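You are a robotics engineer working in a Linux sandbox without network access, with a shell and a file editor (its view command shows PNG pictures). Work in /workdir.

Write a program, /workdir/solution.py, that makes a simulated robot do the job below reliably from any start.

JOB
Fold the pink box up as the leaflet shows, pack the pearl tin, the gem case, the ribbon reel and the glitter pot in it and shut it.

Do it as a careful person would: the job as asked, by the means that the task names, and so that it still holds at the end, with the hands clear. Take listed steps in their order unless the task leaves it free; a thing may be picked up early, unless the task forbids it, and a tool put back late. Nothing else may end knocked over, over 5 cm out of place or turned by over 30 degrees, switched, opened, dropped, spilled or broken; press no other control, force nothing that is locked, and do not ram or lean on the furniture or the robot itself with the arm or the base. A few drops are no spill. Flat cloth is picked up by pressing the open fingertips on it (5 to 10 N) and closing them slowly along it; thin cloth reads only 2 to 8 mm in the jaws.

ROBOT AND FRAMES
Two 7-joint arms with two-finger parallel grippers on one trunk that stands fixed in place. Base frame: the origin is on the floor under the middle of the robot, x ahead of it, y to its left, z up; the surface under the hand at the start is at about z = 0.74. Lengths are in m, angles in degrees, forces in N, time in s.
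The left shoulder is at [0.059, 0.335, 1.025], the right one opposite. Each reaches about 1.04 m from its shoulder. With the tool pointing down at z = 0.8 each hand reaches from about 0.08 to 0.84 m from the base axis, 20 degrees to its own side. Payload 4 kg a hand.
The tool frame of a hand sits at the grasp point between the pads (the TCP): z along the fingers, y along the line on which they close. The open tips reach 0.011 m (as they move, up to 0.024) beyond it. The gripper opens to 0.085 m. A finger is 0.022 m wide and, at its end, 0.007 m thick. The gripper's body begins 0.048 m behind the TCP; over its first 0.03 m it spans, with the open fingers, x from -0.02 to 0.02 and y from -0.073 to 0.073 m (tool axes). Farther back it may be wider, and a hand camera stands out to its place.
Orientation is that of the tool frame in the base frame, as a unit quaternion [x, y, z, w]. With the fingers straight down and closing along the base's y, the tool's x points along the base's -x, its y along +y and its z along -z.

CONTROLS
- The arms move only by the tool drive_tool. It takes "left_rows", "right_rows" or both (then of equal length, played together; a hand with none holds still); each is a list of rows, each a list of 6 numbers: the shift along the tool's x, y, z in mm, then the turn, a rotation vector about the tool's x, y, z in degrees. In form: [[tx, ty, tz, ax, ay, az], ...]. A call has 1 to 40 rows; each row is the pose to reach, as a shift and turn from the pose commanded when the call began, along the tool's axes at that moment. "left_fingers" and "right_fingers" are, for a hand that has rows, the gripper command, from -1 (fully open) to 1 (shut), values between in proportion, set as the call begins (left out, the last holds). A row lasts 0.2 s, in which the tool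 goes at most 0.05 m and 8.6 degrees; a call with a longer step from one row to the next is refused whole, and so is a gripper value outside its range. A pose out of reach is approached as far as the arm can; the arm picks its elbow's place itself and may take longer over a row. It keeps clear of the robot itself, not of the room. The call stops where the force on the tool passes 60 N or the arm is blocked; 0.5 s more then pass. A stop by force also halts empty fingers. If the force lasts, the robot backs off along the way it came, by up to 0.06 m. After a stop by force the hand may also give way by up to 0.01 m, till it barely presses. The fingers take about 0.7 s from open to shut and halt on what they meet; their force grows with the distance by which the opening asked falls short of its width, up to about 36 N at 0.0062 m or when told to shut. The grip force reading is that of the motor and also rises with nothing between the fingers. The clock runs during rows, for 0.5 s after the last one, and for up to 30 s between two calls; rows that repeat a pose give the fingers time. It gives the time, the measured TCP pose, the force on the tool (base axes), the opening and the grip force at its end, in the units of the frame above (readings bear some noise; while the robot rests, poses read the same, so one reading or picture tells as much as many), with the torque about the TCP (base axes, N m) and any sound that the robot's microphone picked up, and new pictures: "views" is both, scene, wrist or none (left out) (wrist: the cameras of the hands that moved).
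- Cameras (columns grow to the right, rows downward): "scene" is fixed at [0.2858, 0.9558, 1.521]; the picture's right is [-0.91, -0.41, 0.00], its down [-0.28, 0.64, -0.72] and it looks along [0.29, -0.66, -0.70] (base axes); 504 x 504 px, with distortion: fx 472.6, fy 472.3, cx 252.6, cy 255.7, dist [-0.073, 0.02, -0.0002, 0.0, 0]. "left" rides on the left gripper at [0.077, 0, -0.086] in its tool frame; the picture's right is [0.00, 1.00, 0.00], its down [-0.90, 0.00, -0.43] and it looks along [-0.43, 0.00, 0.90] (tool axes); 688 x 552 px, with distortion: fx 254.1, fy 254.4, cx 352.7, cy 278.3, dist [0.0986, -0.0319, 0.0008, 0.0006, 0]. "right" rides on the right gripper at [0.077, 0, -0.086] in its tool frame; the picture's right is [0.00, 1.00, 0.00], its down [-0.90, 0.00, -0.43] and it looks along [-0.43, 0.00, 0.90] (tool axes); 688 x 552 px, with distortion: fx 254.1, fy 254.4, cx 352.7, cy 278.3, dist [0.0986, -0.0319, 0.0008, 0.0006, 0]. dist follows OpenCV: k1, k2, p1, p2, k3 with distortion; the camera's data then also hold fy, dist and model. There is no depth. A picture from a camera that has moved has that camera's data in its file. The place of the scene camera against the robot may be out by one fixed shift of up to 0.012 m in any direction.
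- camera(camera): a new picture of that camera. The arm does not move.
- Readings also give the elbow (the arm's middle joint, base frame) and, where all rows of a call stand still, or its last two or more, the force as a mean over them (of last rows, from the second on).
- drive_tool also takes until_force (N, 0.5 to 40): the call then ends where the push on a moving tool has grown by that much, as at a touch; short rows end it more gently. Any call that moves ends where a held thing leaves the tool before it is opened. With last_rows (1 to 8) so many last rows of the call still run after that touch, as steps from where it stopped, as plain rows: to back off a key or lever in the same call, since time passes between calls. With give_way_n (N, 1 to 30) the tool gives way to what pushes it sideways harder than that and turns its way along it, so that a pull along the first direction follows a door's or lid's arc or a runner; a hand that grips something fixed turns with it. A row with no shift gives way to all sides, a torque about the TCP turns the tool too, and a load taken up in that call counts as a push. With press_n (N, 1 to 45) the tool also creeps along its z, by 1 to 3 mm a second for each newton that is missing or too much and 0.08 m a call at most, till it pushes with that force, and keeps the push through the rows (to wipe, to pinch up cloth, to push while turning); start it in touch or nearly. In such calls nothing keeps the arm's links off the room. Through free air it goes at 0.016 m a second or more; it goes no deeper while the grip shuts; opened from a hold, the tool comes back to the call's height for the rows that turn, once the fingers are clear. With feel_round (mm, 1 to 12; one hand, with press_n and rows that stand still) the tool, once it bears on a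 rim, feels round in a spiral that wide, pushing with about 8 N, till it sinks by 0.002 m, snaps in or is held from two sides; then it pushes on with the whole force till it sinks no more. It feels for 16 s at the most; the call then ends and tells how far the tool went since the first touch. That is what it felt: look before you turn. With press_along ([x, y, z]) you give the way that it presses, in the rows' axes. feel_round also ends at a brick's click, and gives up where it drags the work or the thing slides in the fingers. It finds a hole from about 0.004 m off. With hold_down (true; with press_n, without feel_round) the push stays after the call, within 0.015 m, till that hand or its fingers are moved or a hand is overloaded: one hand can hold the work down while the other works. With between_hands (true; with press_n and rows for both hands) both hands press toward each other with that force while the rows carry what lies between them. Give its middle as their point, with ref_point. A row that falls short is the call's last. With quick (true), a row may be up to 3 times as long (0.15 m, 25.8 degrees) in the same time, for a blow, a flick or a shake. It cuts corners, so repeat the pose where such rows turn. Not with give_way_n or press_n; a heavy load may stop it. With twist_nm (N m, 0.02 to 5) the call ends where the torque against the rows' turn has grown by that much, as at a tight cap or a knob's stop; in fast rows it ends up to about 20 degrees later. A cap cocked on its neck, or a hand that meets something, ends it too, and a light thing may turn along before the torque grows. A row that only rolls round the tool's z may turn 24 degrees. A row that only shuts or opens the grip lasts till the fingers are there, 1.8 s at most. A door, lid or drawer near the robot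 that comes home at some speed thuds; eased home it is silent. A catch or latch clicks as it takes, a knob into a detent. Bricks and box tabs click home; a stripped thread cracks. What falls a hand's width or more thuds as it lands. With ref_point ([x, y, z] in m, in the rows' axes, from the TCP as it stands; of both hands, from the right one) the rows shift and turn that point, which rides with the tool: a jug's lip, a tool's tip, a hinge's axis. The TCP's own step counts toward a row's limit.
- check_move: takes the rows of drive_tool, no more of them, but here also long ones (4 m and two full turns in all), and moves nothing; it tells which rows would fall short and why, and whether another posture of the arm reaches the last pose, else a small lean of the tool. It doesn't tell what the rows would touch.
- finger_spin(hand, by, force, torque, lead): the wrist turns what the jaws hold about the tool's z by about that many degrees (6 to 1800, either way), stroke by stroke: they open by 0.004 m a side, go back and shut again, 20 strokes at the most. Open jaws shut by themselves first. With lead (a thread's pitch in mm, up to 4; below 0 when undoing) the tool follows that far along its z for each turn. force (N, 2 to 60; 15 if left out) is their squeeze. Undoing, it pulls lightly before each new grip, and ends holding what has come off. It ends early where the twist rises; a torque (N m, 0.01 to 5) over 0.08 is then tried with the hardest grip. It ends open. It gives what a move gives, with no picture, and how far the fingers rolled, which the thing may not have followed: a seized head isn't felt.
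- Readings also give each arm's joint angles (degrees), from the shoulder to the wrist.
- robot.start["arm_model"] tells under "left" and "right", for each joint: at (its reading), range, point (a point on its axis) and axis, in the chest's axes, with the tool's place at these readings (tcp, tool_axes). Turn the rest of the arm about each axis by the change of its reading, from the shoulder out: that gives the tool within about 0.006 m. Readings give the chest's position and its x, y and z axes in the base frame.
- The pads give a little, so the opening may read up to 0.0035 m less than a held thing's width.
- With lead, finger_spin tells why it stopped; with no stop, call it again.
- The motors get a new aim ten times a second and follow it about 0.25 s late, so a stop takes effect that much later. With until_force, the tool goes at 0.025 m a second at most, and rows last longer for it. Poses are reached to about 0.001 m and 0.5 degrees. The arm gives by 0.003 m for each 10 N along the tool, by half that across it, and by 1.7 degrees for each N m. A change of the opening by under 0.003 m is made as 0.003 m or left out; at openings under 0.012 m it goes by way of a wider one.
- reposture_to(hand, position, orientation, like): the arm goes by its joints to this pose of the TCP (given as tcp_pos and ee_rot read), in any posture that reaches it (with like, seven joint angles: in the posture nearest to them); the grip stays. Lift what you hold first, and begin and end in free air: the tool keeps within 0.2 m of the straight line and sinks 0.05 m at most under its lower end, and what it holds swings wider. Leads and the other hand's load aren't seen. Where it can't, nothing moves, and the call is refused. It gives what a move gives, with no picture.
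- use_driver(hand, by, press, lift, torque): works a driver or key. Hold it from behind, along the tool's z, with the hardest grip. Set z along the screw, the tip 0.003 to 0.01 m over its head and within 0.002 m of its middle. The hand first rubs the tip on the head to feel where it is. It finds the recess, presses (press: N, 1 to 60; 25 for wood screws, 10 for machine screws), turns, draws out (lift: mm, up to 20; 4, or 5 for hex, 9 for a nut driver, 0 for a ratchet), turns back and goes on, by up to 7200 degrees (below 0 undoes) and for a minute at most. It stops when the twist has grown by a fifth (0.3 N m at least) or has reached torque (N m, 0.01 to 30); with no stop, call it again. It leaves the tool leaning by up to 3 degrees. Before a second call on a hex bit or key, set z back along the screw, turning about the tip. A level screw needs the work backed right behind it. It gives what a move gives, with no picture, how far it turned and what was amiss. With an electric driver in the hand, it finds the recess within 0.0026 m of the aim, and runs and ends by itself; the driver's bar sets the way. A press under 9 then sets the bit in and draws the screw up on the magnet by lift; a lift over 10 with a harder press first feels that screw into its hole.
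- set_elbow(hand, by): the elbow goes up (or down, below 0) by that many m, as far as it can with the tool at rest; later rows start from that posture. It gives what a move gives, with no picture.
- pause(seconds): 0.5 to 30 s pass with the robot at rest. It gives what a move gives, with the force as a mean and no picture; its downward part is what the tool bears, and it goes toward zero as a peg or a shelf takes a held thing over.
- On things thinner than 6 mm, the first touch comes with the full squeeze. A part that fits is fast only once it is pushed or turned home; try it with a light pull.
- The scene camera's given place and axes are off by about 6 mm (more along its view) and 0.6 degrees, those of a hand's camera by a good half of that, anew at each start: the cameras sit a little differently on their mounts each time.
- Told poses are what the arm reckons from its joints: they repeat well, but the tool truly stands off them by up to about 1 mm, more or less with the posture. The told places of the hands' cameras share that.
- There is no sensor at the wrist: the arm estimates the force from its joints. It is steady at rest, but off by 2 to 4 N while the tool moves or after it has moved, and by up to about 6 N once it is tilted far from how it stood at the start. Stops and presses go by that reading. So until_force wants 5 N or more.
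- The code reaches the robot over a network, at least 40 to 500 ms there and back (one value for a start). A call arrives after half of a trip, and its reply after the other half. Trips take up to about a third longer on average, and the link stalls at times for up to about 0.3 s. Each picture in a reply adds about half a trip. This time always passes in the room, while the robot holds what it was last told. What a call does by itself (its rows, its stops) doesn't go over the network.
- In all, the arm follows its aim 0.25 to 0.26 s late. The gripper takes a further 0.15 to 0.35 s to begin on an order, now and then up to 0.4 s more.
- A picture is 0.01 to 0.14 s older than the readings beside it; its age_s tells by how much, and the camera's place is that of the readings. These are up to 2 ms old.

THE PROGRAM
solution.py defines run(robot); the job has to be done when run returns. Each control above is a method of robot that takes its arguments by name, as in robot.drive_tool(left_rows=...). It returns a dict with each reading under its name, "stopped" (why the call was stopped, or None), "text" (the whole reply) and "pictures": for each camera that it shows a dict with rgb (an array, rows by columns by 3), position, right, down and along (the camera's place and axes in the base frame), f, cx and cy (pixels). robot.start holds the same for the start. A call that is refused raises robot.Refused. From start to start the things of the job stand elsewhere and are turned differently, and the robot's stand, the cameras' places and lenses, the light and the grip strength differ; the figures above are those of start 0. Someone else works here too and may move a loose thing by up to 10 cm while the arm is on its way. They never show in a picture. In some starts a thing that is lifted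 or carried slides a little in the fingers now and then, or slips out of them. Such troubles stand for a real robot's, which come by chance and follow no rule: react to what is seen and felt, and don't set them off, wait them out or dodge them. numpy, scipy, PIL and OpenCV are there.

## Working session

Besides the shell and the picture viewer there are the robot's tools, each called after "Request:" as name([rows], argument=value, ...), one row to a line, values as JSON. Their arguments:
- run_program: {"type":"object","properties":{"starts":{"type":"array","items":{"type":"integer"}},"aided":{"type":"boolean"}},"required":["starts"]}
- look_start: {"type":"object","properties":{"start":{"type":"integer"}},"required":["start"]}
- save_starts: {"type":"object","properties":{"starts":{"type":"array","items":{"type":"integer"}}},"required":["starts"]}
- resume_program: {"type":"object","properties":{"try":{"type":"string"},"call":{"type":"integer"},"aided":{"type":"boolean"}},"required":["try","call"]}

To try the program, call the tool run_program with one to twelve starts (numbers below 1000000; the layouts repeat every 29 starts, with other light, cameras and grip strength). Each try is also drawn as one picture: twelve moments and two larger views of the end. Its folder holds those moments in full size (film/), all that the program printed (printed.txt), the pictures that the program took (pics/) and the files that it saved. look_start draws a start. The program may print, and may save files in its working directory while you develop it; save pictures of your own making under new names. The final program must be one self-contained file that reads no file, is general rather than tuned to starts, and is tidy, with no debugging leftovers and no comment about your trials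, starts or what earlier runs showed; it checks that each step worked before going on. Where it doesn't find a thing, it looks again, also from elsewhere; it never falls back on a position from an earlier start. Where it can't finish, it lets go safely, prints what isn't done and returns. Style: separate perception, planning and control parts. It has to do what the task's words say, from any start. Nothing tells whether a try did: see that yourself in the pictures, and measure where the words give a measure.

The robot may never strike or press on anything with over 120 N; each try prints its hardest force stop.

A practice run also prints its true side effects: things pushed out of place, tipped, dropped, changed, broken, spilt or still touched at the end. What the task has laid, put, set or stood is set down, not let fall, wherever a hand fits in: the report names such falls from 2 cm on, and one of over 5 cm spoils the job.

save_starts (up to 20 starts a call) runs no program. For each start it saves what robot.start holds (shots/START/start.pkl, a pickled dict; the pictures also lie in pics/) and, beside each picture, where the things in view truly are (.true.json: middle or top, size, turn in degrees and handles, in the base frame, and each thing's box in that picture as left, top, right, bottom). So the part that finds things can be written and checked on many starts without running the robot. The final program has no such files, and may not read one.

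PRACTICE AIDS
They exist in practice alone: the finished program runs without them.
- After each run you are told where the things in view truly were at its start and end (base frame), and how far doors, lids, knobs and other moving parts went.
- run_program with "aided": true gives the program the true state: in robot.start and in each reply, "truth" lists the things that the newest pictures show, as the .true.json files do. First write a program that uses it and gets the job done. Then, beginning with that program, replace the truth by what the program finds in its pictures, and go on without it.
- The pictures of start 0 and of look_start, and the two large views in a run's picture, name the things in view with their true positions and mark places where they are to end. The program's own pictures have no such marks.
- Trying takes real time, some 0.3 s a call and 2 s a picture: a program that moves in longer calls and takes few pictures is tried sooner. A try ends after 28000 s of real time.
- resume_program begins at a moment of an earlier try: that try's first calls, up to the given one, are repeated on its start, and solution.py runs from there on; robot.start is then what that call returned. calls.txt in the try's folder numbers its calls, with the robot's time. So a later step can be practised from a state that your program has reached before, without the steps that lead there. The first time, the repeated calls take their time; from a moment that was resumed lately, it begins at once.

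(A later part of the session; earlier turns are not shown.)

```bash
cd /workdir; cat src/c_find.py src/d_track.py
```

```text
# --------------------------------------------------------------------------------- the box

NAMES = list(PANELS)
MEASURED = [name for name in NAMES if name not in FRONT[1:]]
PANEL_BOUNDS = np.array([half_planes(panel.outline) for panel in PANELS.values()], np.float32)


def panel_at(flat_points):
    """Index of the panel on which each point of the flat blank lies, or -1."""
    within = (at_height(flat_points, 1) @ PANEL_BOUNDS.transpose(0, 2, 1)).min(2) > 0
    return np.where(within.any(0), within.argmax(0), -1)


def blank_rim():
    """Sample points on every panel's rim: panel, point, inward normal, and the hinge it lies on or 0."""
    parts = []
    for index, (name, panel) in enumerate(PANELS.items()):
        points, inward = outline_points(panel.outline, 11)
        beyond = panel_at(points - 0.3 * inward)
        hinge = [0 if other in (-1, index) else max(index, other) for other in beyond]
        parts.append((np.full(len(points), index), at_height(points, 0), at_height(inward, 0), np.array(hinge)))
    return [np.concatenate(part) for part in zip(*parts)]


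RIM_PANEL, RIM_POINT, RIM_INWARD, RIM_HINGE = blank_rim()


class Shape:
    """The box as it is folded by some angles, in the box frame."""

    def __init__(self, angles):
        frames = panel_frames(angles).values()
        self.axes, self.shifts = np.array([f[0] for f in frames]), np.array([f[1] for f in frames])
        self.folds = np.array([angles.get(name, 0) for name in NAMES])

    def fold(self, panels, flat_points):
        return np.einsum("nij,nj->ni", self.axes[panels], flat_points) + self.shifts[panels]

    def first_panel(self, eye, points, margin=0.0):
        """Index of the first panel on the line from the eye to each point, or -1."""
        start = np.einsum("pji,pj->pi", self.axes, eye - self.shifts)[:, :, None].astype(np.float32)
        rays = self.axes.transpose(0, 2, 1).astype(np.float32) @ (points - eye).T.astype(np.float32)
        part = -start[:, 2] / np.where(np.abs(rays[:, 2]) < 1e-6, 1e-6, rays[:, 2])
        hits = start + part[:, None] * rays
        hits[:, 2] = 1
        inside = ((PANEL_BOUNDS @ hits).min(1) > -margin) & (part > 0) & (part < 1)
        return np.where(inside.any(0), np.where(inside, part, 1).argmin(0), -1)

    def hides(self, eye, points, margin=0.0):
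        return self.first_panel(eye, points, margin) >= 0

    def edges(self, view, place):
        """The edges of card faces that a view shows: panels, flat points, pixels and outward normals."""
        eye = to_local(place, view.position)
        face = np.sign(dot(self.axes[:, :, 2], eye - self.shifts))[RIM_PANEL]
        flat = RIM_POINT + face[:, None] * Z * CARD / 2
        points, inner = self.fold(RIM_PANEL, flat), self.fold(RIM_PANEL, flat + 3 * RIM_INWARD)
        keep = (RIM_HINGE == 0) | ((face < 0) & (self.folds[RIM_HINGE] > 30))
        keep &= ~self.hides(eye, points) & ~self.hides(eye, inner) & view.shows(to_world(place, points))
        beside = self.fold(RIM_PANEL, flat + np.cross(RIM_INWARD, Z))
        pixels, inner, beside = (view.project(to_world(place, p[keep])) for p in (points, inner, beside))
        normals = unit(beside - pixels) @ [[0, 1], [-1, 0]]
        return RIM_PANEL[keep], flat[keep], pixels, normals * np.where(dot(normals, inner - pixels) > 0, -1, 1)[:, None]


def edge_support(views, place, angles):
    """The share of the model's edges at which the pictures have an edge."""
    shape, found = Shape(angles), [np.zeros(10)]
    for view in views:
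        _, _, pixels, outward = shape.edges(view, place)
        if len(pixels):
            found.append(np.clip((view.edge_drops(pixels, outward, vec(-1, 0, 1)).max(1) - 8) / 30, 0, 1))
    return np.concatenate(found).mean()


def nearest_edges(view, place, shape, reach):
    """Model edge points, each with the pixel and normal of the picture's edge within reach of it."""
    panels, flat, pixels, outward = shape.edges(view, place)
    if not len(panels):
        return panels, flat, pixels, outward
    offsets = np.arange(-reach, reach + 0.1, 0.5)
    drops = view.edge_drops(pixels, outward, offsets)
    best = np.argmax(drops * np.exp(-0.5 * (offsets / reach) ** 2), 1)
    peak = drops[np.arange(len(best)), best][:, None]
    weights = np.maximum(drops - 0.6 * peak, 0) * (np.abs(offsets - offsets[best][:, None]) <= 1.5) + 1e-9
    found = pixels + outward * (weights @ offsets / weights.sum(1))[:, None]
    keep = (peak[:, 0] > 18) & (best > 0) & (best < len(offsets) - 1)
    return panels[keep], flat[keep], found[keep], outward[keep]


def fit_box(views, place, angles, mounts=None):
    """Refine the box's place and folds on the pictures' edges, and the cameras' mounts if given."""
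    hinges, cameras = [name for name in angles if name in MEASURED], list(mounts or {})
    prior = np.r_[place, [angles[name] for name in hinges], np.zeros(6 * len(cameras))]
    spread = np.r_[30, 30, 10, np.full(len(hinges), 4), np.tile([2, 2, 2, 0.25, 0.25, 0.25], len(cameras))]

    def unpack(values):
        mounted = dict(zip(cameras, values[3 + len(hinges):].reshape(-1, 6)))
        for view in views:
            if view.camera in mounted:
                view.remount(mounted[view.camera])
        return values[:3], {**angles, **dict(zip(hinges, values[3:]))}, mounted

    def misfit(values, pairs):
        where, folds, _ = unpack(values)
        shape = Shape(folds)
        gaps = [dot(view.project(to_world(where, shape.fold(panels, flat))) - pixels, outward)
                for view, (panels, flat, pixels, outward) in zip(views, pairs)]
        overbent = [10 * max(folds[name] - STOPS.get(name, 180), 0) for name in hinges]
        return np.concatenate(gaps + [(values - prior) / spread, overbent])

    values = np.concatenate([prior[:3 + len(hinges)]] + [mounts[camera] for camera in cameras])
    for reach in (9, 5, 3):
        where, folds, _ = unpack(values)
        pairs = [nearest_edges(view, where, Shape(folds), reach) for view in views]
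        values = least_squares(misfit, values, args=(pairs,), loss="cauchy", f_scale=reach / 4,
                               x_scale=spread, max_nfev=8).x
    where, folds, mounted = unpack(values)
    if mounts:
        mounts.update(mounted)
    return where, folds, edge_support(views, where, folds)


def search_box(views, place, angles, spans):
    """Where the card's colour best matches the box's shape, within spans around a place."""
    shape, clues = Shape(angles), []
    cut = np.flatnonzero(RIM_HINGE == 0)[::2]
    card, beyond = (shape.fold(RIM_PANEL[cut], RIM_POINT[cut] + band * RIM_INWARD[cut]) for band in (8, -8))
    for view in views:
        eye = to_local(place, view.position)
        on_table = eye + (beyond - eye) * (eye[2] / np.maximum(eye[2] - beyond[:, 2:], 1))
        bare = beyond[~shape.hides(eye, on_table, 3)]
        weights = np.r_[np.ones(len(card)), np.full(len(bare), -len(card) / max(len(bare), 1))]
        clues.append((view, view.evidence("card"), np.vstack([card, bare]), weights))
    return search(clues, place, spans, 10, 4)[0]


class Tones:
    """What views show along sight lines to the table around the box: card or not, and how light."""

    def __init__(self, views, place):
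        grid = to_world(place, at_height(lattice(np.arange(-260, 400, 4.5), np.arange(-230, 230, 4.5)), 0))
        self.samples = []
        for view in views:
            points = grid[view.shows(grid)]
            if len(points):
                card, light = (view.sample(image, view.project(points)[None])[0]
                               for image in (view.evidence("any card"), np.log(view.tint()[0])))
                self.samples.append((view.position, points, (card + 1) / 2, light))

    def mismatch(self, place, angles):
        """The count of sight lines that belie the box's outline or the even shade of each panel."""
        shape, total = Shape(angles), 0
        for eye, points, card, light in self.samples:
            panels = shape.first_panel(to_local(place, eye), to_local(place, points), 0.5)
            total += card[panels < 0].sum()
            for index in np.unique(panels[panels >= 0]):
                on = panels == index
                total += np.maximum(1 - card[on], np.minimum(2 * np.abs(light[on] - np.median(light[on])), 0.7)).sum()
        return total

    def scan(self, place, angles, usual):
        """Set the hinges one by one to the nearby angles that fit best, the usual ones where it makes no odds."""
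        for name in (name for name in MEASURED if name in usual):
            for span, step in ((28, 7), (21, 7), (4, 2)):
                trials = np.clip(angles[name] + np.arange(-span, span + 1, step),
                                 -60 if "ear" in name or name == "base" else 0, STOPS.get(name, 180))
                costs = [self.mismatch(place, {**angles, name: a}) + min(abs(a - usual[name]), 20) for a in trials]
                angles = {**angles, name: trials[np.argmin(costs)]}
        return angles


def best_place(views, tones, place, guesses):
    """The box's place, be it the last known one or one nearby, with its folds as in one of the guesses."""
    fits = [(fit_box(views, start, angles)[0], angles)
            for angles in guesses for start in (place, search_box(views, place, angles, (120, 120, 32)))]
    return min(fits, key=lambda fit: tones.mismatch(*fit))[0]


def track_box(views, place, angles, usual):
    """The box's place and folds after work that usually leaves some hinges at the given angles."""
    guesses = [{**angles, **{name: part * angle + (1 - part) * angles.get(name, 0) for name, angle in usual.items()}}
               for part in ((1, 0.5, 0) if usual else (1,))]
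    tones = Tones(views, place)
    place = best_place(views, tones, place, guesses)
    fits = []
    for guess in guesses:
        scanned = tones.scan(place, guess, usual)
        where, fitted, quality = fit_box(views, place, scanned)
        fits.append((tones.mismatch(where, fitted) / (quality + 0.01), where,
                     {**scanned, **{name: fitted[name] for name in usual if "ear" not in name}}, quality))
    return min(fits, key=lambda fit: fit[0])[1:]


def has_moved(views, place, angles):
    tones = Tones(views, place)
    now = best_place(views, tones, place, [angles])
    corners = at_height(PANELS["base"].outline, 0)
    return (np.abs(to_world(now, corners) - to_world(place, corners)).max() > 5
            and tones.mismatch(now, angles) < 0.9 * tones.mismatch(place, angles))


# ---------------------------------------------------------------------- the things around it

def rectangle(x0, y0, x1, y1):
    return [(x0, y0), (x1, y0), (x1, y1), (x0, y1)]


def border_clue(view, kind, outline, spacing, band, place_points):
    """A clue that a kind of surface lies just inside an outline and not outside it."""
    points, inward = outline_points(outline, spacing)
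    return (view, view.evidence(kind), place_points(np.vstack([points + band * inward, points - band * inward])),
            np.repeat([1.0, -1.0], len(points)))


def find_tray(views):
    """The black tray's place, sought around the purple gem case, with the evidence for it."""
    top = at_height(lattice([-20, 0, 20], [-20, 0, 20]), TRAY_FLOOR + SUPPLY_HEIGHT)
    gem, _ = search([(view, (view.evidence("purple") + view.open) / 2, top, np.ones(len(top))) for view in views],
                    vec(520, 0, 0), (300, 500, 0), 10, 1, rounds=1)
    outline = rectangle(-TRAY_HALF, -TRAY_HALF, TRAY_HALF, TRAY_HALF)
    clues = [border_clue(view, kind, outline, 25, band, lambda points: at_height(points, TRAY_RIM / 2))
             for view in views if view.shows(gem[None])[0] for kind, band in (("dark", 13), ("dark side", 7))]
    return search(clues, gem, (80, 80, 45), 10, 7.5)


def find_easel(views):
    """The easel's place, from its sheet's border and the row of pink drawings at its foot."""
    def on_sheet(points):
        return points[:, :1] * Y + points[:, 1:] * unit(EASEL_TOP)

    outline = rectangle(0, 0, EASEL_WIDTH, np.linalg.norm(EASEL_TOP))
    drawings = np.vstack([lattice([55, 82, 110], [28, 50, 72]), lattice([205, 230, 255, 350, 375], [45, 62])])
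    margins = np.vstack([lattice([20, 148, 305], [25, 50, 75]), lattice(np.arange(30, 420, 60), [97])])
    clues = []
    for view in views:
        _, evidence, points, weights = border_clue(view, "dark side", outline, 40, 7, on_sheet)
        clues += [(view, evidence, points, -weights),
                  (view, view.evidence("pink"), on_sheet(np.vstack([drawings, margins])),
                   np.r_[np.ones(len(drawings)), np.full(len(margins), -len(drawings) / len(margins))])]
    return search(clues, vec(670, 400, 0), (260, 240, 32), 12, 4)


def find_table_edge(views, beyond):
    """The x of the table's near edge: the farthest long, straight step in colour short of `beyond`."""
    xs, ys = np.arange(120, beyond, 3.0), np.arange(-100, 420, 10.0)
    maps = [(view, np.log(view.rgb + 10), view.evidence("card")) for view in views]
    best = np.zeros(len(xs))
    for slant in np.arange(-0.09, 0.091, 0.015):
        points = at_height(lattice(xs, ys), 0)
        points[:, 0] += slant * (points[:, 1] - 150)
        steps, seen = 0, 0
        for view, colours, card in maps:
            pixels = np.array([view.project(points + shift * X) for shift in (-5, 5)])
            near, far = view.sample(colours, pixels)
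            shown = (view.sample(card, pixels)[1] < -0.5) & view.shows(points - 8 * X)
            change = np.maximum((far - near).mean(1), 2 * (far - near) @ [-1, 0, 1])
            steps, seen = steps + shown * np.clip(change / 0.3, -1, 1), seen + shown
        best = np.maximum(best, steps.reshape(len(xs), -1).sum(1) / (seen.reshape(len(xs), -1).sum(1) + 15))
    clear = xs[best > max(0.25, 0.55 * best.max())]
    return clear.max() - 5 if len(clear) else beyond


# ---------------------------------------------------------------------------- the supplies

def supply_pattern(supply):
    """Points on the rims of a supply's top and label with their inward normals, and points of its colour."""
    if supply.length == supply.width:
        circle = np.array([toward(azimuth)[:2] for azimuth in range(0, 360, 10)])
        outlines, coloured = [circle * supply.width / 2, circle * supply.label / 2], np.vstack([10 * circle, 19 * circle])
    else:
        corners = np.array(rectangle(-0.5, -0.5, 0.5, 0.5))
        outlines, coloured = [corners * (supply.length, supply.width), corners * supply.label], lattice(
            [-25, -21, 21, 25], np.arange(-16, 17, 4))
    rims, inward = (np.vstack(part) for part in zip(*(outline_points(outline, 1.5) for outline in outlines)))
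    return rims, inward, coloured


def mean_over(image, offsets, weights):
    """For each cell of an image, the weighted mean of the cells at some offsets from it."""
    kernel = np.zeros((81, 81), np.float32)
    np.add.at(kernel, tuple(np.round(offsets + 40).astype(int).T), weights / len(offsets))
    return cv2.filter2D(image, -1, kernel, borderType=cv2.BORDER_CONSTANT)


def match_supply(view, name, centre, span, headings, preference):
    """The best place for a supply within a span of a centre, and how well its rims show there."""
    supply, cells = SUPPLIES[name], np.arange(-span - 40, span + 41)
    points = at_height(lattice(centre[0] + cells, centre[1] + cells), TRAY_FLOOR + SUPPLY_HEIGHT)
    pixels = view.project(points).reshape(len(cells), len(cells), 2)
    light, red, blue = (view.sample(image, pixels) for image in view.tint())
    seen = view.sample(view.open, pixels) > 0.99
    slopes = np.array(np.gradient(cv2.GaussianBlur(np.log(light + 0.3), (0, 0), 1)))
    slopes *= seen / np.sqrt((slopes ** 2).sum(0) + 0.02 ** 2)
    colour = np.float32(ramp(np.hypot(red - supply.tint[0], blue - supply.tint[1]), 0.25, 0.08) * seen)
    colour = np.where(view.sample(view.rgb, pixels).max(2) > 240, np.maximum(colour, 0), colour)
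    bonus, pattern, found = preference(points).reshape(seen.shape), supply_pattern(supply), []
    for heading in headings if supply.length > supply.width else [0]:
        rims, inward, coloured = (part @ turn(Z, heading)[:2, :2].T for part in pattern)
        rim = sum(mean_over(slope, rims, normal) for slope, normal in zip(slopes, inward.T))
        tinted = mean_over(colour, coloured, 1.0)
        score = rim + 0.3 * tinted + bonus - (tinted < -0.3)
        cell = np.argmax(score)
        found.append((score.flat[cell], vec(*points[cell, :2], heading), rim.flat[cell] * (tinted.flat[cell] > -0.3)))
    return max(found, key=lambda entry: entry[0])[1:]


def find_supply(view, name, centre, span, box, tray, preference=lambda points: 0 * points[:, 0]):
    """A supply's place, with the heading of its long side, or None."""
    rough, _ = match_supply(view, name, centre, span, np.arange(0, 180, 30), preference)
    spot, rim = match_supply(view, name, rough, 5, rough[2] + np.arange(-21, 22, 1.5), preference)
    lower = TRAY_FLOOR - foot_of(box, tray, spot)[2]
    spot[:2] += (spot - view.position)[:2] * lower / (view.position[2] - TRAY_FLOOR - SUPPLY_HEIGHT)
    return spot if rim > (0.55 if span > 20 else 0.4) else None


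def rim_lightness(view, spot):
    """How light the rim of a round top is beside its label."""
    rings = [[vec(*spot[:2], TRAY_FLOOR + SUPPLY_HEIGHT) + radius * toward(azimuth) for azimuth in range(0, 360, 10)]
             for radius in (23.5, 19)]
    rim, label = np.median(view.sample(view.rgb[..., 1], view.project(np.array(rings))), 1)
    return rim / (label + 1)


def find_supplies(view, box, tray):
    """The places of the supplies that show; the two that look alike are told apart by their slots or rims."""
    spots = {}

    def preference(name, points):
        def near(spot, distance):
            return np.hypot(*(points[:, :2] - spot[:2]).T) < distance

        slots = sum(near(to_world(box, vec(*supply.slot, 0)), 18) * (0.2 if other == name else -0.2)
                    for other, supply in SUPPLIES.items())
        return slots - sum(2 * near(spot, 25) for spot in spots.values())

    for name in sorted(SUPPLIES, key=lambda name: -np.hypot(*SUPPLIES[name].tint)):
        spot = find_supply(view, name, 0.6 * tray + 0.4 * box, 310, box, tray, partial(preference, name))
        if spot is not None:
            spots[name] = spot
    alike = [name for name in ("pearl tin", "ribbon reel") if name in spots and not is_packed(box, spots[name])]
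    return {**spots, **dict(zip(alike, sorted((spots[name] for name in alike), key=partial(rim_lightness, view))))}


def is_packed(box, spot):
    return np.all(np.abs(to_local(box, vec(*spot[:2], 0))[:2]) < [65, 80])


def foot_of(box, tray, spot):
    """The middle of the foot of a supply that stands on the tray, in the box or on the table."""
    on_tray = np.abs(to_local(tray, vec(*spot[:2], 0))).max() < TRAY_HALF
    return vec(*spot[:2], TRAY_FLOOR if on_tray else CARD * is_packed(box, spot))
```

```bash
cd /workdir; cat src/e_moves.py
```

```text
# ==================================================================================== planning
#
# A plan maps the names of its phases to lists of moves in the box frame.

Move = namedtuple("Move", "control paths options")
PAD = 11.0
FEEL_DEPTH = 9.0
LIFTS = ("lift", "lift harder", "lift hardest")
SHUT_FINGERS = np.vstack([lattice([-PAD, PAD], [-5.3, 5.3], [0, -37]), lattice([-7, 7], [-12, 12], [-12, -41])])


def drive(hand, path, step=30, opening=None, **options):
    return Move("drive", {hand: path}, dict(options, step=step, openings={} if opening is None else {hand: opening}))


def drive_both(left, right, step):
    return Move("drive", {"left": left, "right": right}, {"step": step})


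def travel(poses, openings=None):
    """From the looking poses through free air; the fingers are shut unless told otherwise."""
    return Move("travel", {hand: [pose] for hand, pose in poses.items()},
                {"openings": {**dict.fromkeys(poses, 0), **(openings or {})}})


def fingers(hand, pose, opening):
    return drive(hand, [pose] * 4, opening=opening)


def grip(hand, pose, width=CARD):
    return Move("grip", {hand: [pose]}, {"width": width})


def hold_down(hand, pose, force):
    return Move("hold_down", {hand: [pose]}, {"force": force})


def let_go(hand, pose):
    return Move("let_go", {hand: [pose]}, {})


def straighten(hand, pose):
    return Move("straighten", {hand: [pose]}, {})


def dwell(seconds):
    return Move("dwell", {}, {"seconds": seconds})


def raised(pose, z):
    return vec(pose[0][0], pose[0][1], z), pose[1]


def shifted(pose, *shift):
    return pose[0] + shift, pose[1]


def backed(pose, distance):
    return pose[0] - distance * pose[1][:, 2], pose[1]


def plan_crease(name, angles, mover, hold, top, wait, camera_turn=0):
    """Lift a flat panel by its edge with the side of the shut fingers and bend it over to `top`."""
    panel = PANELS[name]
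    out = np.cross(Z, panel.axis)
    length = np.max((at_height(panel.outline, 0) - panel.hinge) @ out)
    hinge = panel.hinge + (200 * X if "wing" in name else 0)
    radius, axes, holder = 0.67 * length, tool(bearing(out) + camera_turn), OTHER[mover]

    def at(u, z):
        return hinge + (u + PAD) * out + z * Z, axes

    def lifting(a, squeeze):
        return at(length * cosd(a) - np.interp(a, [0, 15, 40], [squeeze, squeeze - 1, 6]), (length - 4) * sind(a) - 1.5)

    over = [at(radius * cosd(a) - 2 * sind(a), 1.5 + radius * sind(a) + 0.5 * cosd(a))
            for a in [*range(100, top - 4, 10), top]]
    now = angles.get(name, 0)
    outside = length * max(cosd(now), 0) + 12
    rising = [at(length * cosd(a) - 4, min(length * sind(a) - 8, radius))
              for a in np.arange(45 if now < 18 else now, 66, 5)]
    plan = {"reach": [travel({mover: at(outside, 100), holder: raised(hold, 100)})],
            "hold": [hold_down(holder, hold, 40)]}
    if now < 18:
        plan["feel"] = [drive(mover, [at(outside, 15), at(outside, 7)]),
                        drive(mover, [at(outside - 2, -2), at(outside - 12 - FEEL_DEPTH, -2)], 4)]
        for phase, squeeze in zip(LIFTS, (14, 17, 20)):
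            plan[phase] = [drive(mover, [lifting(a, squeeze) for a in (0, 0, 2, 4, 6, 8, 10, 13, 16, 20, 25, 30, 35, 40)], 5)]
        plan["withdraw"] = [drive(mover, [at(outside + 2, 35)])]
    else:
        plan["hold"].append(drive(mover, [at(outside, min(length * sind(now) - 10, radius))]))
    plan["fold"] = [drive(mover, rising + [at(3, radius + 4)] + over, 10), dwell(wait),
                    drive(mover, over[-2::-1] + [at(12, radius + 4), at(32, radius + 4), at(32, 100)]),
                    let_go(holder, raised(hold, 100))]
    return plan


def plan_side(side, angles, mover=None, camera_turn=0, holder_turn=0):
    away = -90 * SIGN[side]
    if camera_turn or holder_turn:
        hold = (vec(0, -60 * SIGN[side], 7.5), tool(away + holder_turn, 20, away))
    else:
        hold = (vec(0, -25 * SIGN[side], 7.5), tool(away, 15, away))
    return plan_crease(f"{side} side", angles, mover or side, hold, 152, 15, camera_turn)


def plan_wing(side, angles):
    away = -90 * SIGN[side]
    return plan_crease(f"{side} wing", angles, side, (vec(200, -25 * SIGN[side], 7.5), tool(away, 15, away)), 175, 5)


def plan_flap(angles):
    """The flap is only bent upright: its spring against the front wall is what keeps the lid shut."""
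    return plan_crease("flap", angles, "left", (vec(145, 0, 7.5), tool(-90, 20, 215)), 98, 0)


def plan_ear(side, end, angles):
    """Sweep an ear round its upright hinge into the box, far enough for it to stay there."""
    s, e, name = SIGN[side], -1 if end == "front" else 1, f"{side} {end} ear"
    top, wait = (150, 0) if end == "front" else (170, 15)
    axes, wall = tool(90 * s), f"{side} side"
    first = min(angles.get(name, 0) - 16, -36 if angles.get(name, 0) < 40 else 40)

    def pushing(a):
        point, panel = on_panel({wall: angles.get(wall, 90), name: a}, name, (108.2 * e, 92 * s, 0))
        tip, normal, push = vec(point[0], point[1], 13), panel[:, 2], unit(panel[:, 2] * [1, 1, 0])
        depth = np.max((tip + SHUT_FINGERS @ axes.T - point) @ normal) + CARD / 2
        return tip - push * depth / (push @ normal), axes

    sweep = [pushing(a) for a in np.linspace(first, top, 13)]
    hold = (vec(-25 * e, -30 * s, 7.5), tool(-90 * s, 15, -90 * s))
    back = [pushing(a) for a in range(top - 15, 70, -15)]
    return {"reach": [travel({side: raised(sweep[0], 100), OTHER[side]: raised(hold, 100)})],
            "hold": [hold_down(OTHER[side], hold, 32)],
            "fold": [drive(side, sweep[:1]), drive(side, sweep, 20), dwell(wait),
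                     drive(side, back + [raised(back[-1], 100)], 20), let_go(OTHER[side], raised(hold, 100))]}


FLOOR_HOLD = (vec(42, 12, 11), tool(0, 27, 45))


def plan_inner_wall(angles):
    """Lift the front wall off the table, stand it up by the inner wall's edge and crease the inner wall."""
    def at(x, z):
        return vec(x, 0, z), tool(180)

    def lifting(a, radius):
        return at(-71.5 - PAD - radius * cosd(a), radius * sind(a) - 0.6)

    def gripping(*folds):
        tip, axes = on_panel(dict(zip(FRONT, folds)), "inner wall", (-141.2, 18, 0))
        return tip, axes @ turn(Z, 25) @ np.column_stack([Y, Z, X])

    scoop, aside = backed(gripping(45, 0, 0), 13), (vec(-210, 0, 90), tool(90))
    flat = angles.get("front wall", 0) <= 10
    plan = {"reach": [travel({"left": raised(FLOOR_HOLD, 100), "right": at(-195, 100) if flat else aside})],
            "hold": [hold_down("left", FLOOR_HOLD, 35)]}
    if flat:
        plan["feel"] = [drive("right", [at(-194, 15), at(-194, 7)]),
                        drive("right", [at(-192, -0.6), at(-182.5 + FEEL_DEPTH, -0.6)], 4)]
        plan["lift"] = [drive("right", [lifting(a, 93) for a in (4, 9, 14, 19)]
                              + [lifting(12, 94), lifting(5, 96), at(-186, 6), at(-190, 5), at(-190, -0.6)]
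                              + [lifting(0, 93)] * 2 + [lifting(a, 94) for a in range(5, 61, 5)], 10),
                        drive("right", [at(-156, 70), at(-186, 40), at(-206, 40)], 15),
                        straighten("right", aside)]
    plan["grip"] = [drive("right", [shifted(scoop, *shift) for shift in
                                    ((-40, 0, 10), (-35, 0, -6), (-10, 0, -6), (0, 0, 0))], 20, opening=85),
                    grip("right", gripping(45, 0, 0))]
    plan["miss"] = [fingers("right", gripping(45, 0, 0), 60), drive("right", [backed(gripping(45, 0, 0), 60), aside])]
    plan["crease"] = [drive("right", [gripping(a, 0, 0) for a in (60, 75, 88, 70, 52)], 10),
                      drive("right", [gripping(*folds) for folds in
                                      ((35, 10, 20), (20, 18, 55), (6, 22, 97), (25, 15, 65), (50, 10, 50))], 10),
                      fingers("right", gripping(50, 10, 50), 40),
                      drive("right", [backed(gripping(50, 10, 50), 55)], 20),
                      straighten("right", (vec(-150, 5, 125), tool(90))),
                      let_go("left", raised(FLOOR_HOLD, 100))]
    return plan


def plan_roll(angles):
    """Raise the front wall, roll the inner wall over the ears and press its tabs home."""
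    def astride(x, z, tilt):
        """Open fingers, tilted back over the wall, with the leading fingertip at x, z."""
        along, down = vec(cosd(tilt), 0, sind(tilt)), vec(sind(tilt), 0, -cosd(tilt))
        return vec(x, 5, z) - 18 * along - PAD * sind(20) * down, turn(-Y, tilt) @ tool(90, 20, 270)

    def behind(a):
        x, _, z = on_panel(dict(zip(FRONT, (a, 2, 60))), "inner wall", (-150.2, 0, -1.5))[0]
        return astride(x, z, 48)

    rolling = [(-54, 68, 46), (-53, 60, 38), (-53, 52, 35), (-53, 44, 32), (-54, 36, 28), (-57, 28, 18),
               (-61, 22, 8), (-64, 17, 0)]
    over, pinch, ridge = astride(-136, 122, 20), astride(-50.2, 20, 0), (vec(-67, 60, 66), tool(90, 35, 90))
    return {
        "reach": [travel({"left": raised(FLOOR_HOLD, 100), "right": over})],
        "hold": [hold_down("left", FLOOR_HOLD, 35)],
        "roll": [drive("right", [over, astride(-163, 54, 48)], opening=36),
                 drive("right", [behind(a) for a in (20, 35, 50, 65, 78)], 10),
                 drive("right", [astride(*via) for via in rolling], 4),
                 fingers("right", pinch, 0)],
        "lock": [let_go("left", raised(FLOOR_HOLD, 100)), drive("left", [raised(ridge, 95)]),
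                 hold_down("left", ridge, 35)],
        "squeeze": [fingers("right", pinch, 22), fingers("right", pinch, 0)],
        "leave": [fingers("right", raised(pinch, 24), 40), drive("right", [raised(pinch, 110)]),
                  let_go("left", raised(ridge, 110)), straighten("right", shifted(pinch, 0, -40, 120))],
    }


def plan_back_wall(angles):
    """Hold the back wall down and tip the base up against it. The lid stays flat on the table."""
    hold = (vec(92, 0, 8), tool(90, 35, 15))

    def pushing(a, gap=0):
        """The side of the fingers at the box's lower front edge."""
        squeeze, below, lean = (np.interp(a, [0, 15, 45, 60, 90], part)
                                for part in ([9, 9, 5, 3, 2], [0, 2, 6, 12, 22], [0, 0, 0, 7, 20]))
        return vec(71.5 - PAD - 144.5 * cosd(a) + squeeze - gap, 0, 1 + 143 * sind(a) - below), tool(180, lean, 270)

    start = max(angles.get("back wall", 0) - 5, 0)
    aside = shifted(pushing(45, 60), 0, -40, 60)
    return {
        "reach": [travel({"left": raised(hold, 130), "right": raised(pushing(0, 25), 130)})],
        "hold": [hold_down("left", hold, 40)],
        "fold": [drive("right", [pushing(start, 25)]),
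                 drive("right", [pushing(start, 10)] + [pushing(start + a) for a in (0, 1.5, 3, 5, 7, 9)], 4),
                 drive("right", [pushing(a) for a in np.linspace(start + 12, 92, 17)], 15), dwell(15),
                 drive("right", [pushing(a) for a in (80, 70, 60, 50)] + [pushing(45, 40), aside], 20),
                 let_go("left", raised(hold, 130))],
    }


def wall_grip(side, angles, camera):
    """A pose that pinches a raised side wall."""
    tip, _ = on_panel(angles, f"{side} side", (10, 112 * SIGN[side], 0))
    return tip, tool(camera, 90 - angles[f"{side} side"], 90 * SIGN[side])


def plan_righting(angles):
    """Set the tipped box back on its base by a side wall, which raises the back wall and the lid."""
    hinge, tilt = vec(71.5, 0, 1.5), -angles.get("base", 0)
    tip, axes = wall_grip("left", angles, 180)
    arc = [(hinge + turn(-Y, a) @ (tip - hinge), turn(Y, 0.8 * tilt - a) @ axes) for a in np.linspace(0, tilt - 2, 8)]
    return {"reach": [travel({"left": backed(arc[0], 90)}, {"left": 34})],
            "hold": [drive("left", arc[:1], 15), grip("left", arc[0])],
            "fold": [drive("left", arc, 8), fingers("left", arc[-1], 20), drive("left", [backed(arc[-1], 75)])]}


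def plan_packing(angles):
    """The poses over the supplies' slots, to choose the box's place by."""
    return {name: [drive("right", [(vec(*supply.slot, z), tool(0)) for z in (90, 10)], opening=supply.width)]
            for name, supply in SUPPLIES.items()}


def plan_supply(name, foot, heading):
    """Take a supply with the hand at a heading, carry it low over the side wall and set it into its slot."""
    supply = SUPPLIES[name]
    wide = supply.width + 16
    pick = foot + 7.5 * Z, tool(heading)
    held = backed(pick, fingertip_reach(wide) - fingertip_reach(supply.width))
    slot = vec(*supply.slot, CARD + held[0][2] - foot[2]), tool(0)
    return {
        "reach": [travel({"right": raised(pick, 75)}, {"right": wide})],
        "lower": [drive("right", [raised(pick, foot[2] + 28)]), drive("right", [pick], 5, until_force=12)],
        "grip": [grip("right", held, supply.width)],
        "lift": [drive("right", [raised(held, 72)], 15)],
        "carry": [drive("right", [(vec(supply.slot[0], min(foot[1], -130), 72), slot[1]), raised(slot, 72)], 20)],
        "set down": [drive("right", [raised(slot, 34)], 15), drive("right", [slot], 4, until_force=8)],
        "release": [fingers("right", slot, supply.width + 6), drive("right", [raised(slot, 90)], 20)],
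    }


def plan_shutting(angles):
    """The left hand swings the lid over and bears on it; the right tucks the flap in and presses."""
    hold = (vec(-68, -67, 62), tool(90, 35, 270))

    def on_lid(lid, distance, sink):
        return on_panel({"back wall": 90, "lid": lid}, "lid", (119.5 + distance, 20, sink - 1.5))[0]

    def pushing(lid, distance, lean, sink=1):
        axes = tool(0, lean, 0)
        return on_lid(lid, distance, sink) + PAD * axes[:, 0], axes

    def astride(lid, distance, lean, opening, sink=1, camera=90):
        """One fingertip on the lid, the other behind the back wall."""
        return on_lid(lid, distance, sink) + opening / 2 * vec(cosd(lean), 0, -sind(lean)), tool(camera, lean, 0)

    def tucking(lid, flap, lean, sink=0):
        axes = tool(180, lean, 180)
        point = on_panel({"back wall": 90, "lid": lid, "flap": flap}, "flap", (280.7, -15, sink - 1.5))[0]
        return point + PAD * axes[:, 0], axes

    now = angles.get("back wall", 40)
    raising = [(vec(80.5 + 181.2 * cosd(a), 20, 181.2 * sind(a) - 24), tool(0)) for a in np.linspace(now - 6, 85, 6)]
    start = shifted(raising[0], 20, 0, 8)
    closing = [(10, 102, 1), (20, 95, 4), (28, 85, 9), (35, 75, 14), (43, 60, 20), (50, 48, 26), (55, 40, 30), (58, 36, 32)]
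    tucks = [(64, 62, 0, 1), (64, 75, 0, 2), (64, 88, 3, 3), (64, 100, 6, 4), (65, 112, 8, 4), (69, 110, 8, 4),
             (73, 107, 8, 4), (76.5, 103, 8, 4)]
    bearing_on = [astride(via[0], 31.5, 39, 42, sink) for via, sink in zip(tucks, (1, 0, 0, 0, 0, 2, 4, 5))]
    first, last = tucking(64, 50, 0), tucking(76.5, 103, 8)
    press, shut = (vec(-49, -15, 48), tool(180)), astride(90, 31.5, 39, 42)
    behind = vec(170, 30, 140), tool(90, 15, 0)
    return {
        "reach": [travel({"left": raised(start, 235), "right": raised(hold, 120)})],
        "hold": [hold_down("right", hold, 28)],
        "swing": [drive("left", [start]), drive("left", raising + [pushing(0, 107, 0, 0)], 20),
                  drive("left", [pushing(*via) for via in closing], 12),
                  drive("left", [astride(58, 36, 32, 0, camera=camera) for camera in (0, 45, 90)]),
                  fingers("left", astride(58, 32, 34, 0), 12),
                  drive("left", [astride(58, 32, 34, 20)] + [astride(58, 32, 34, 42)] * 3, opening=42),
                  drive("left", [astride(58, 32, 42, 44)]),
                  let_go("right", (vec(-110, -120, 105), tool(135, 20, 250)))],
        "tuck": [drive("left", [astride(64, 31.5, 39, 42, 2)], 10),
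                 drive("right", [shifted(first, -20, -80, 30), shifted(first, 0, 0, 25)]), drive("right", [first], 6),
                 drive_both(bearing_on, [tucking(*via) for via in tucks], 2),
                 drive("right", [shifted(last, -10, 0, 1), shifted(last, -25, 0, 10), shifted(last, -25, 0, 50)], 8)],
        "press": [drive("right", [shifted(press, 3, 0, 52)]), drive_both([shut], [press], 5)],
        "leave": [drive("left", [behind, raised(behind, 235)], 20),
                  let_go("right", shifted(press, -40, -125, 130))],
    }
```

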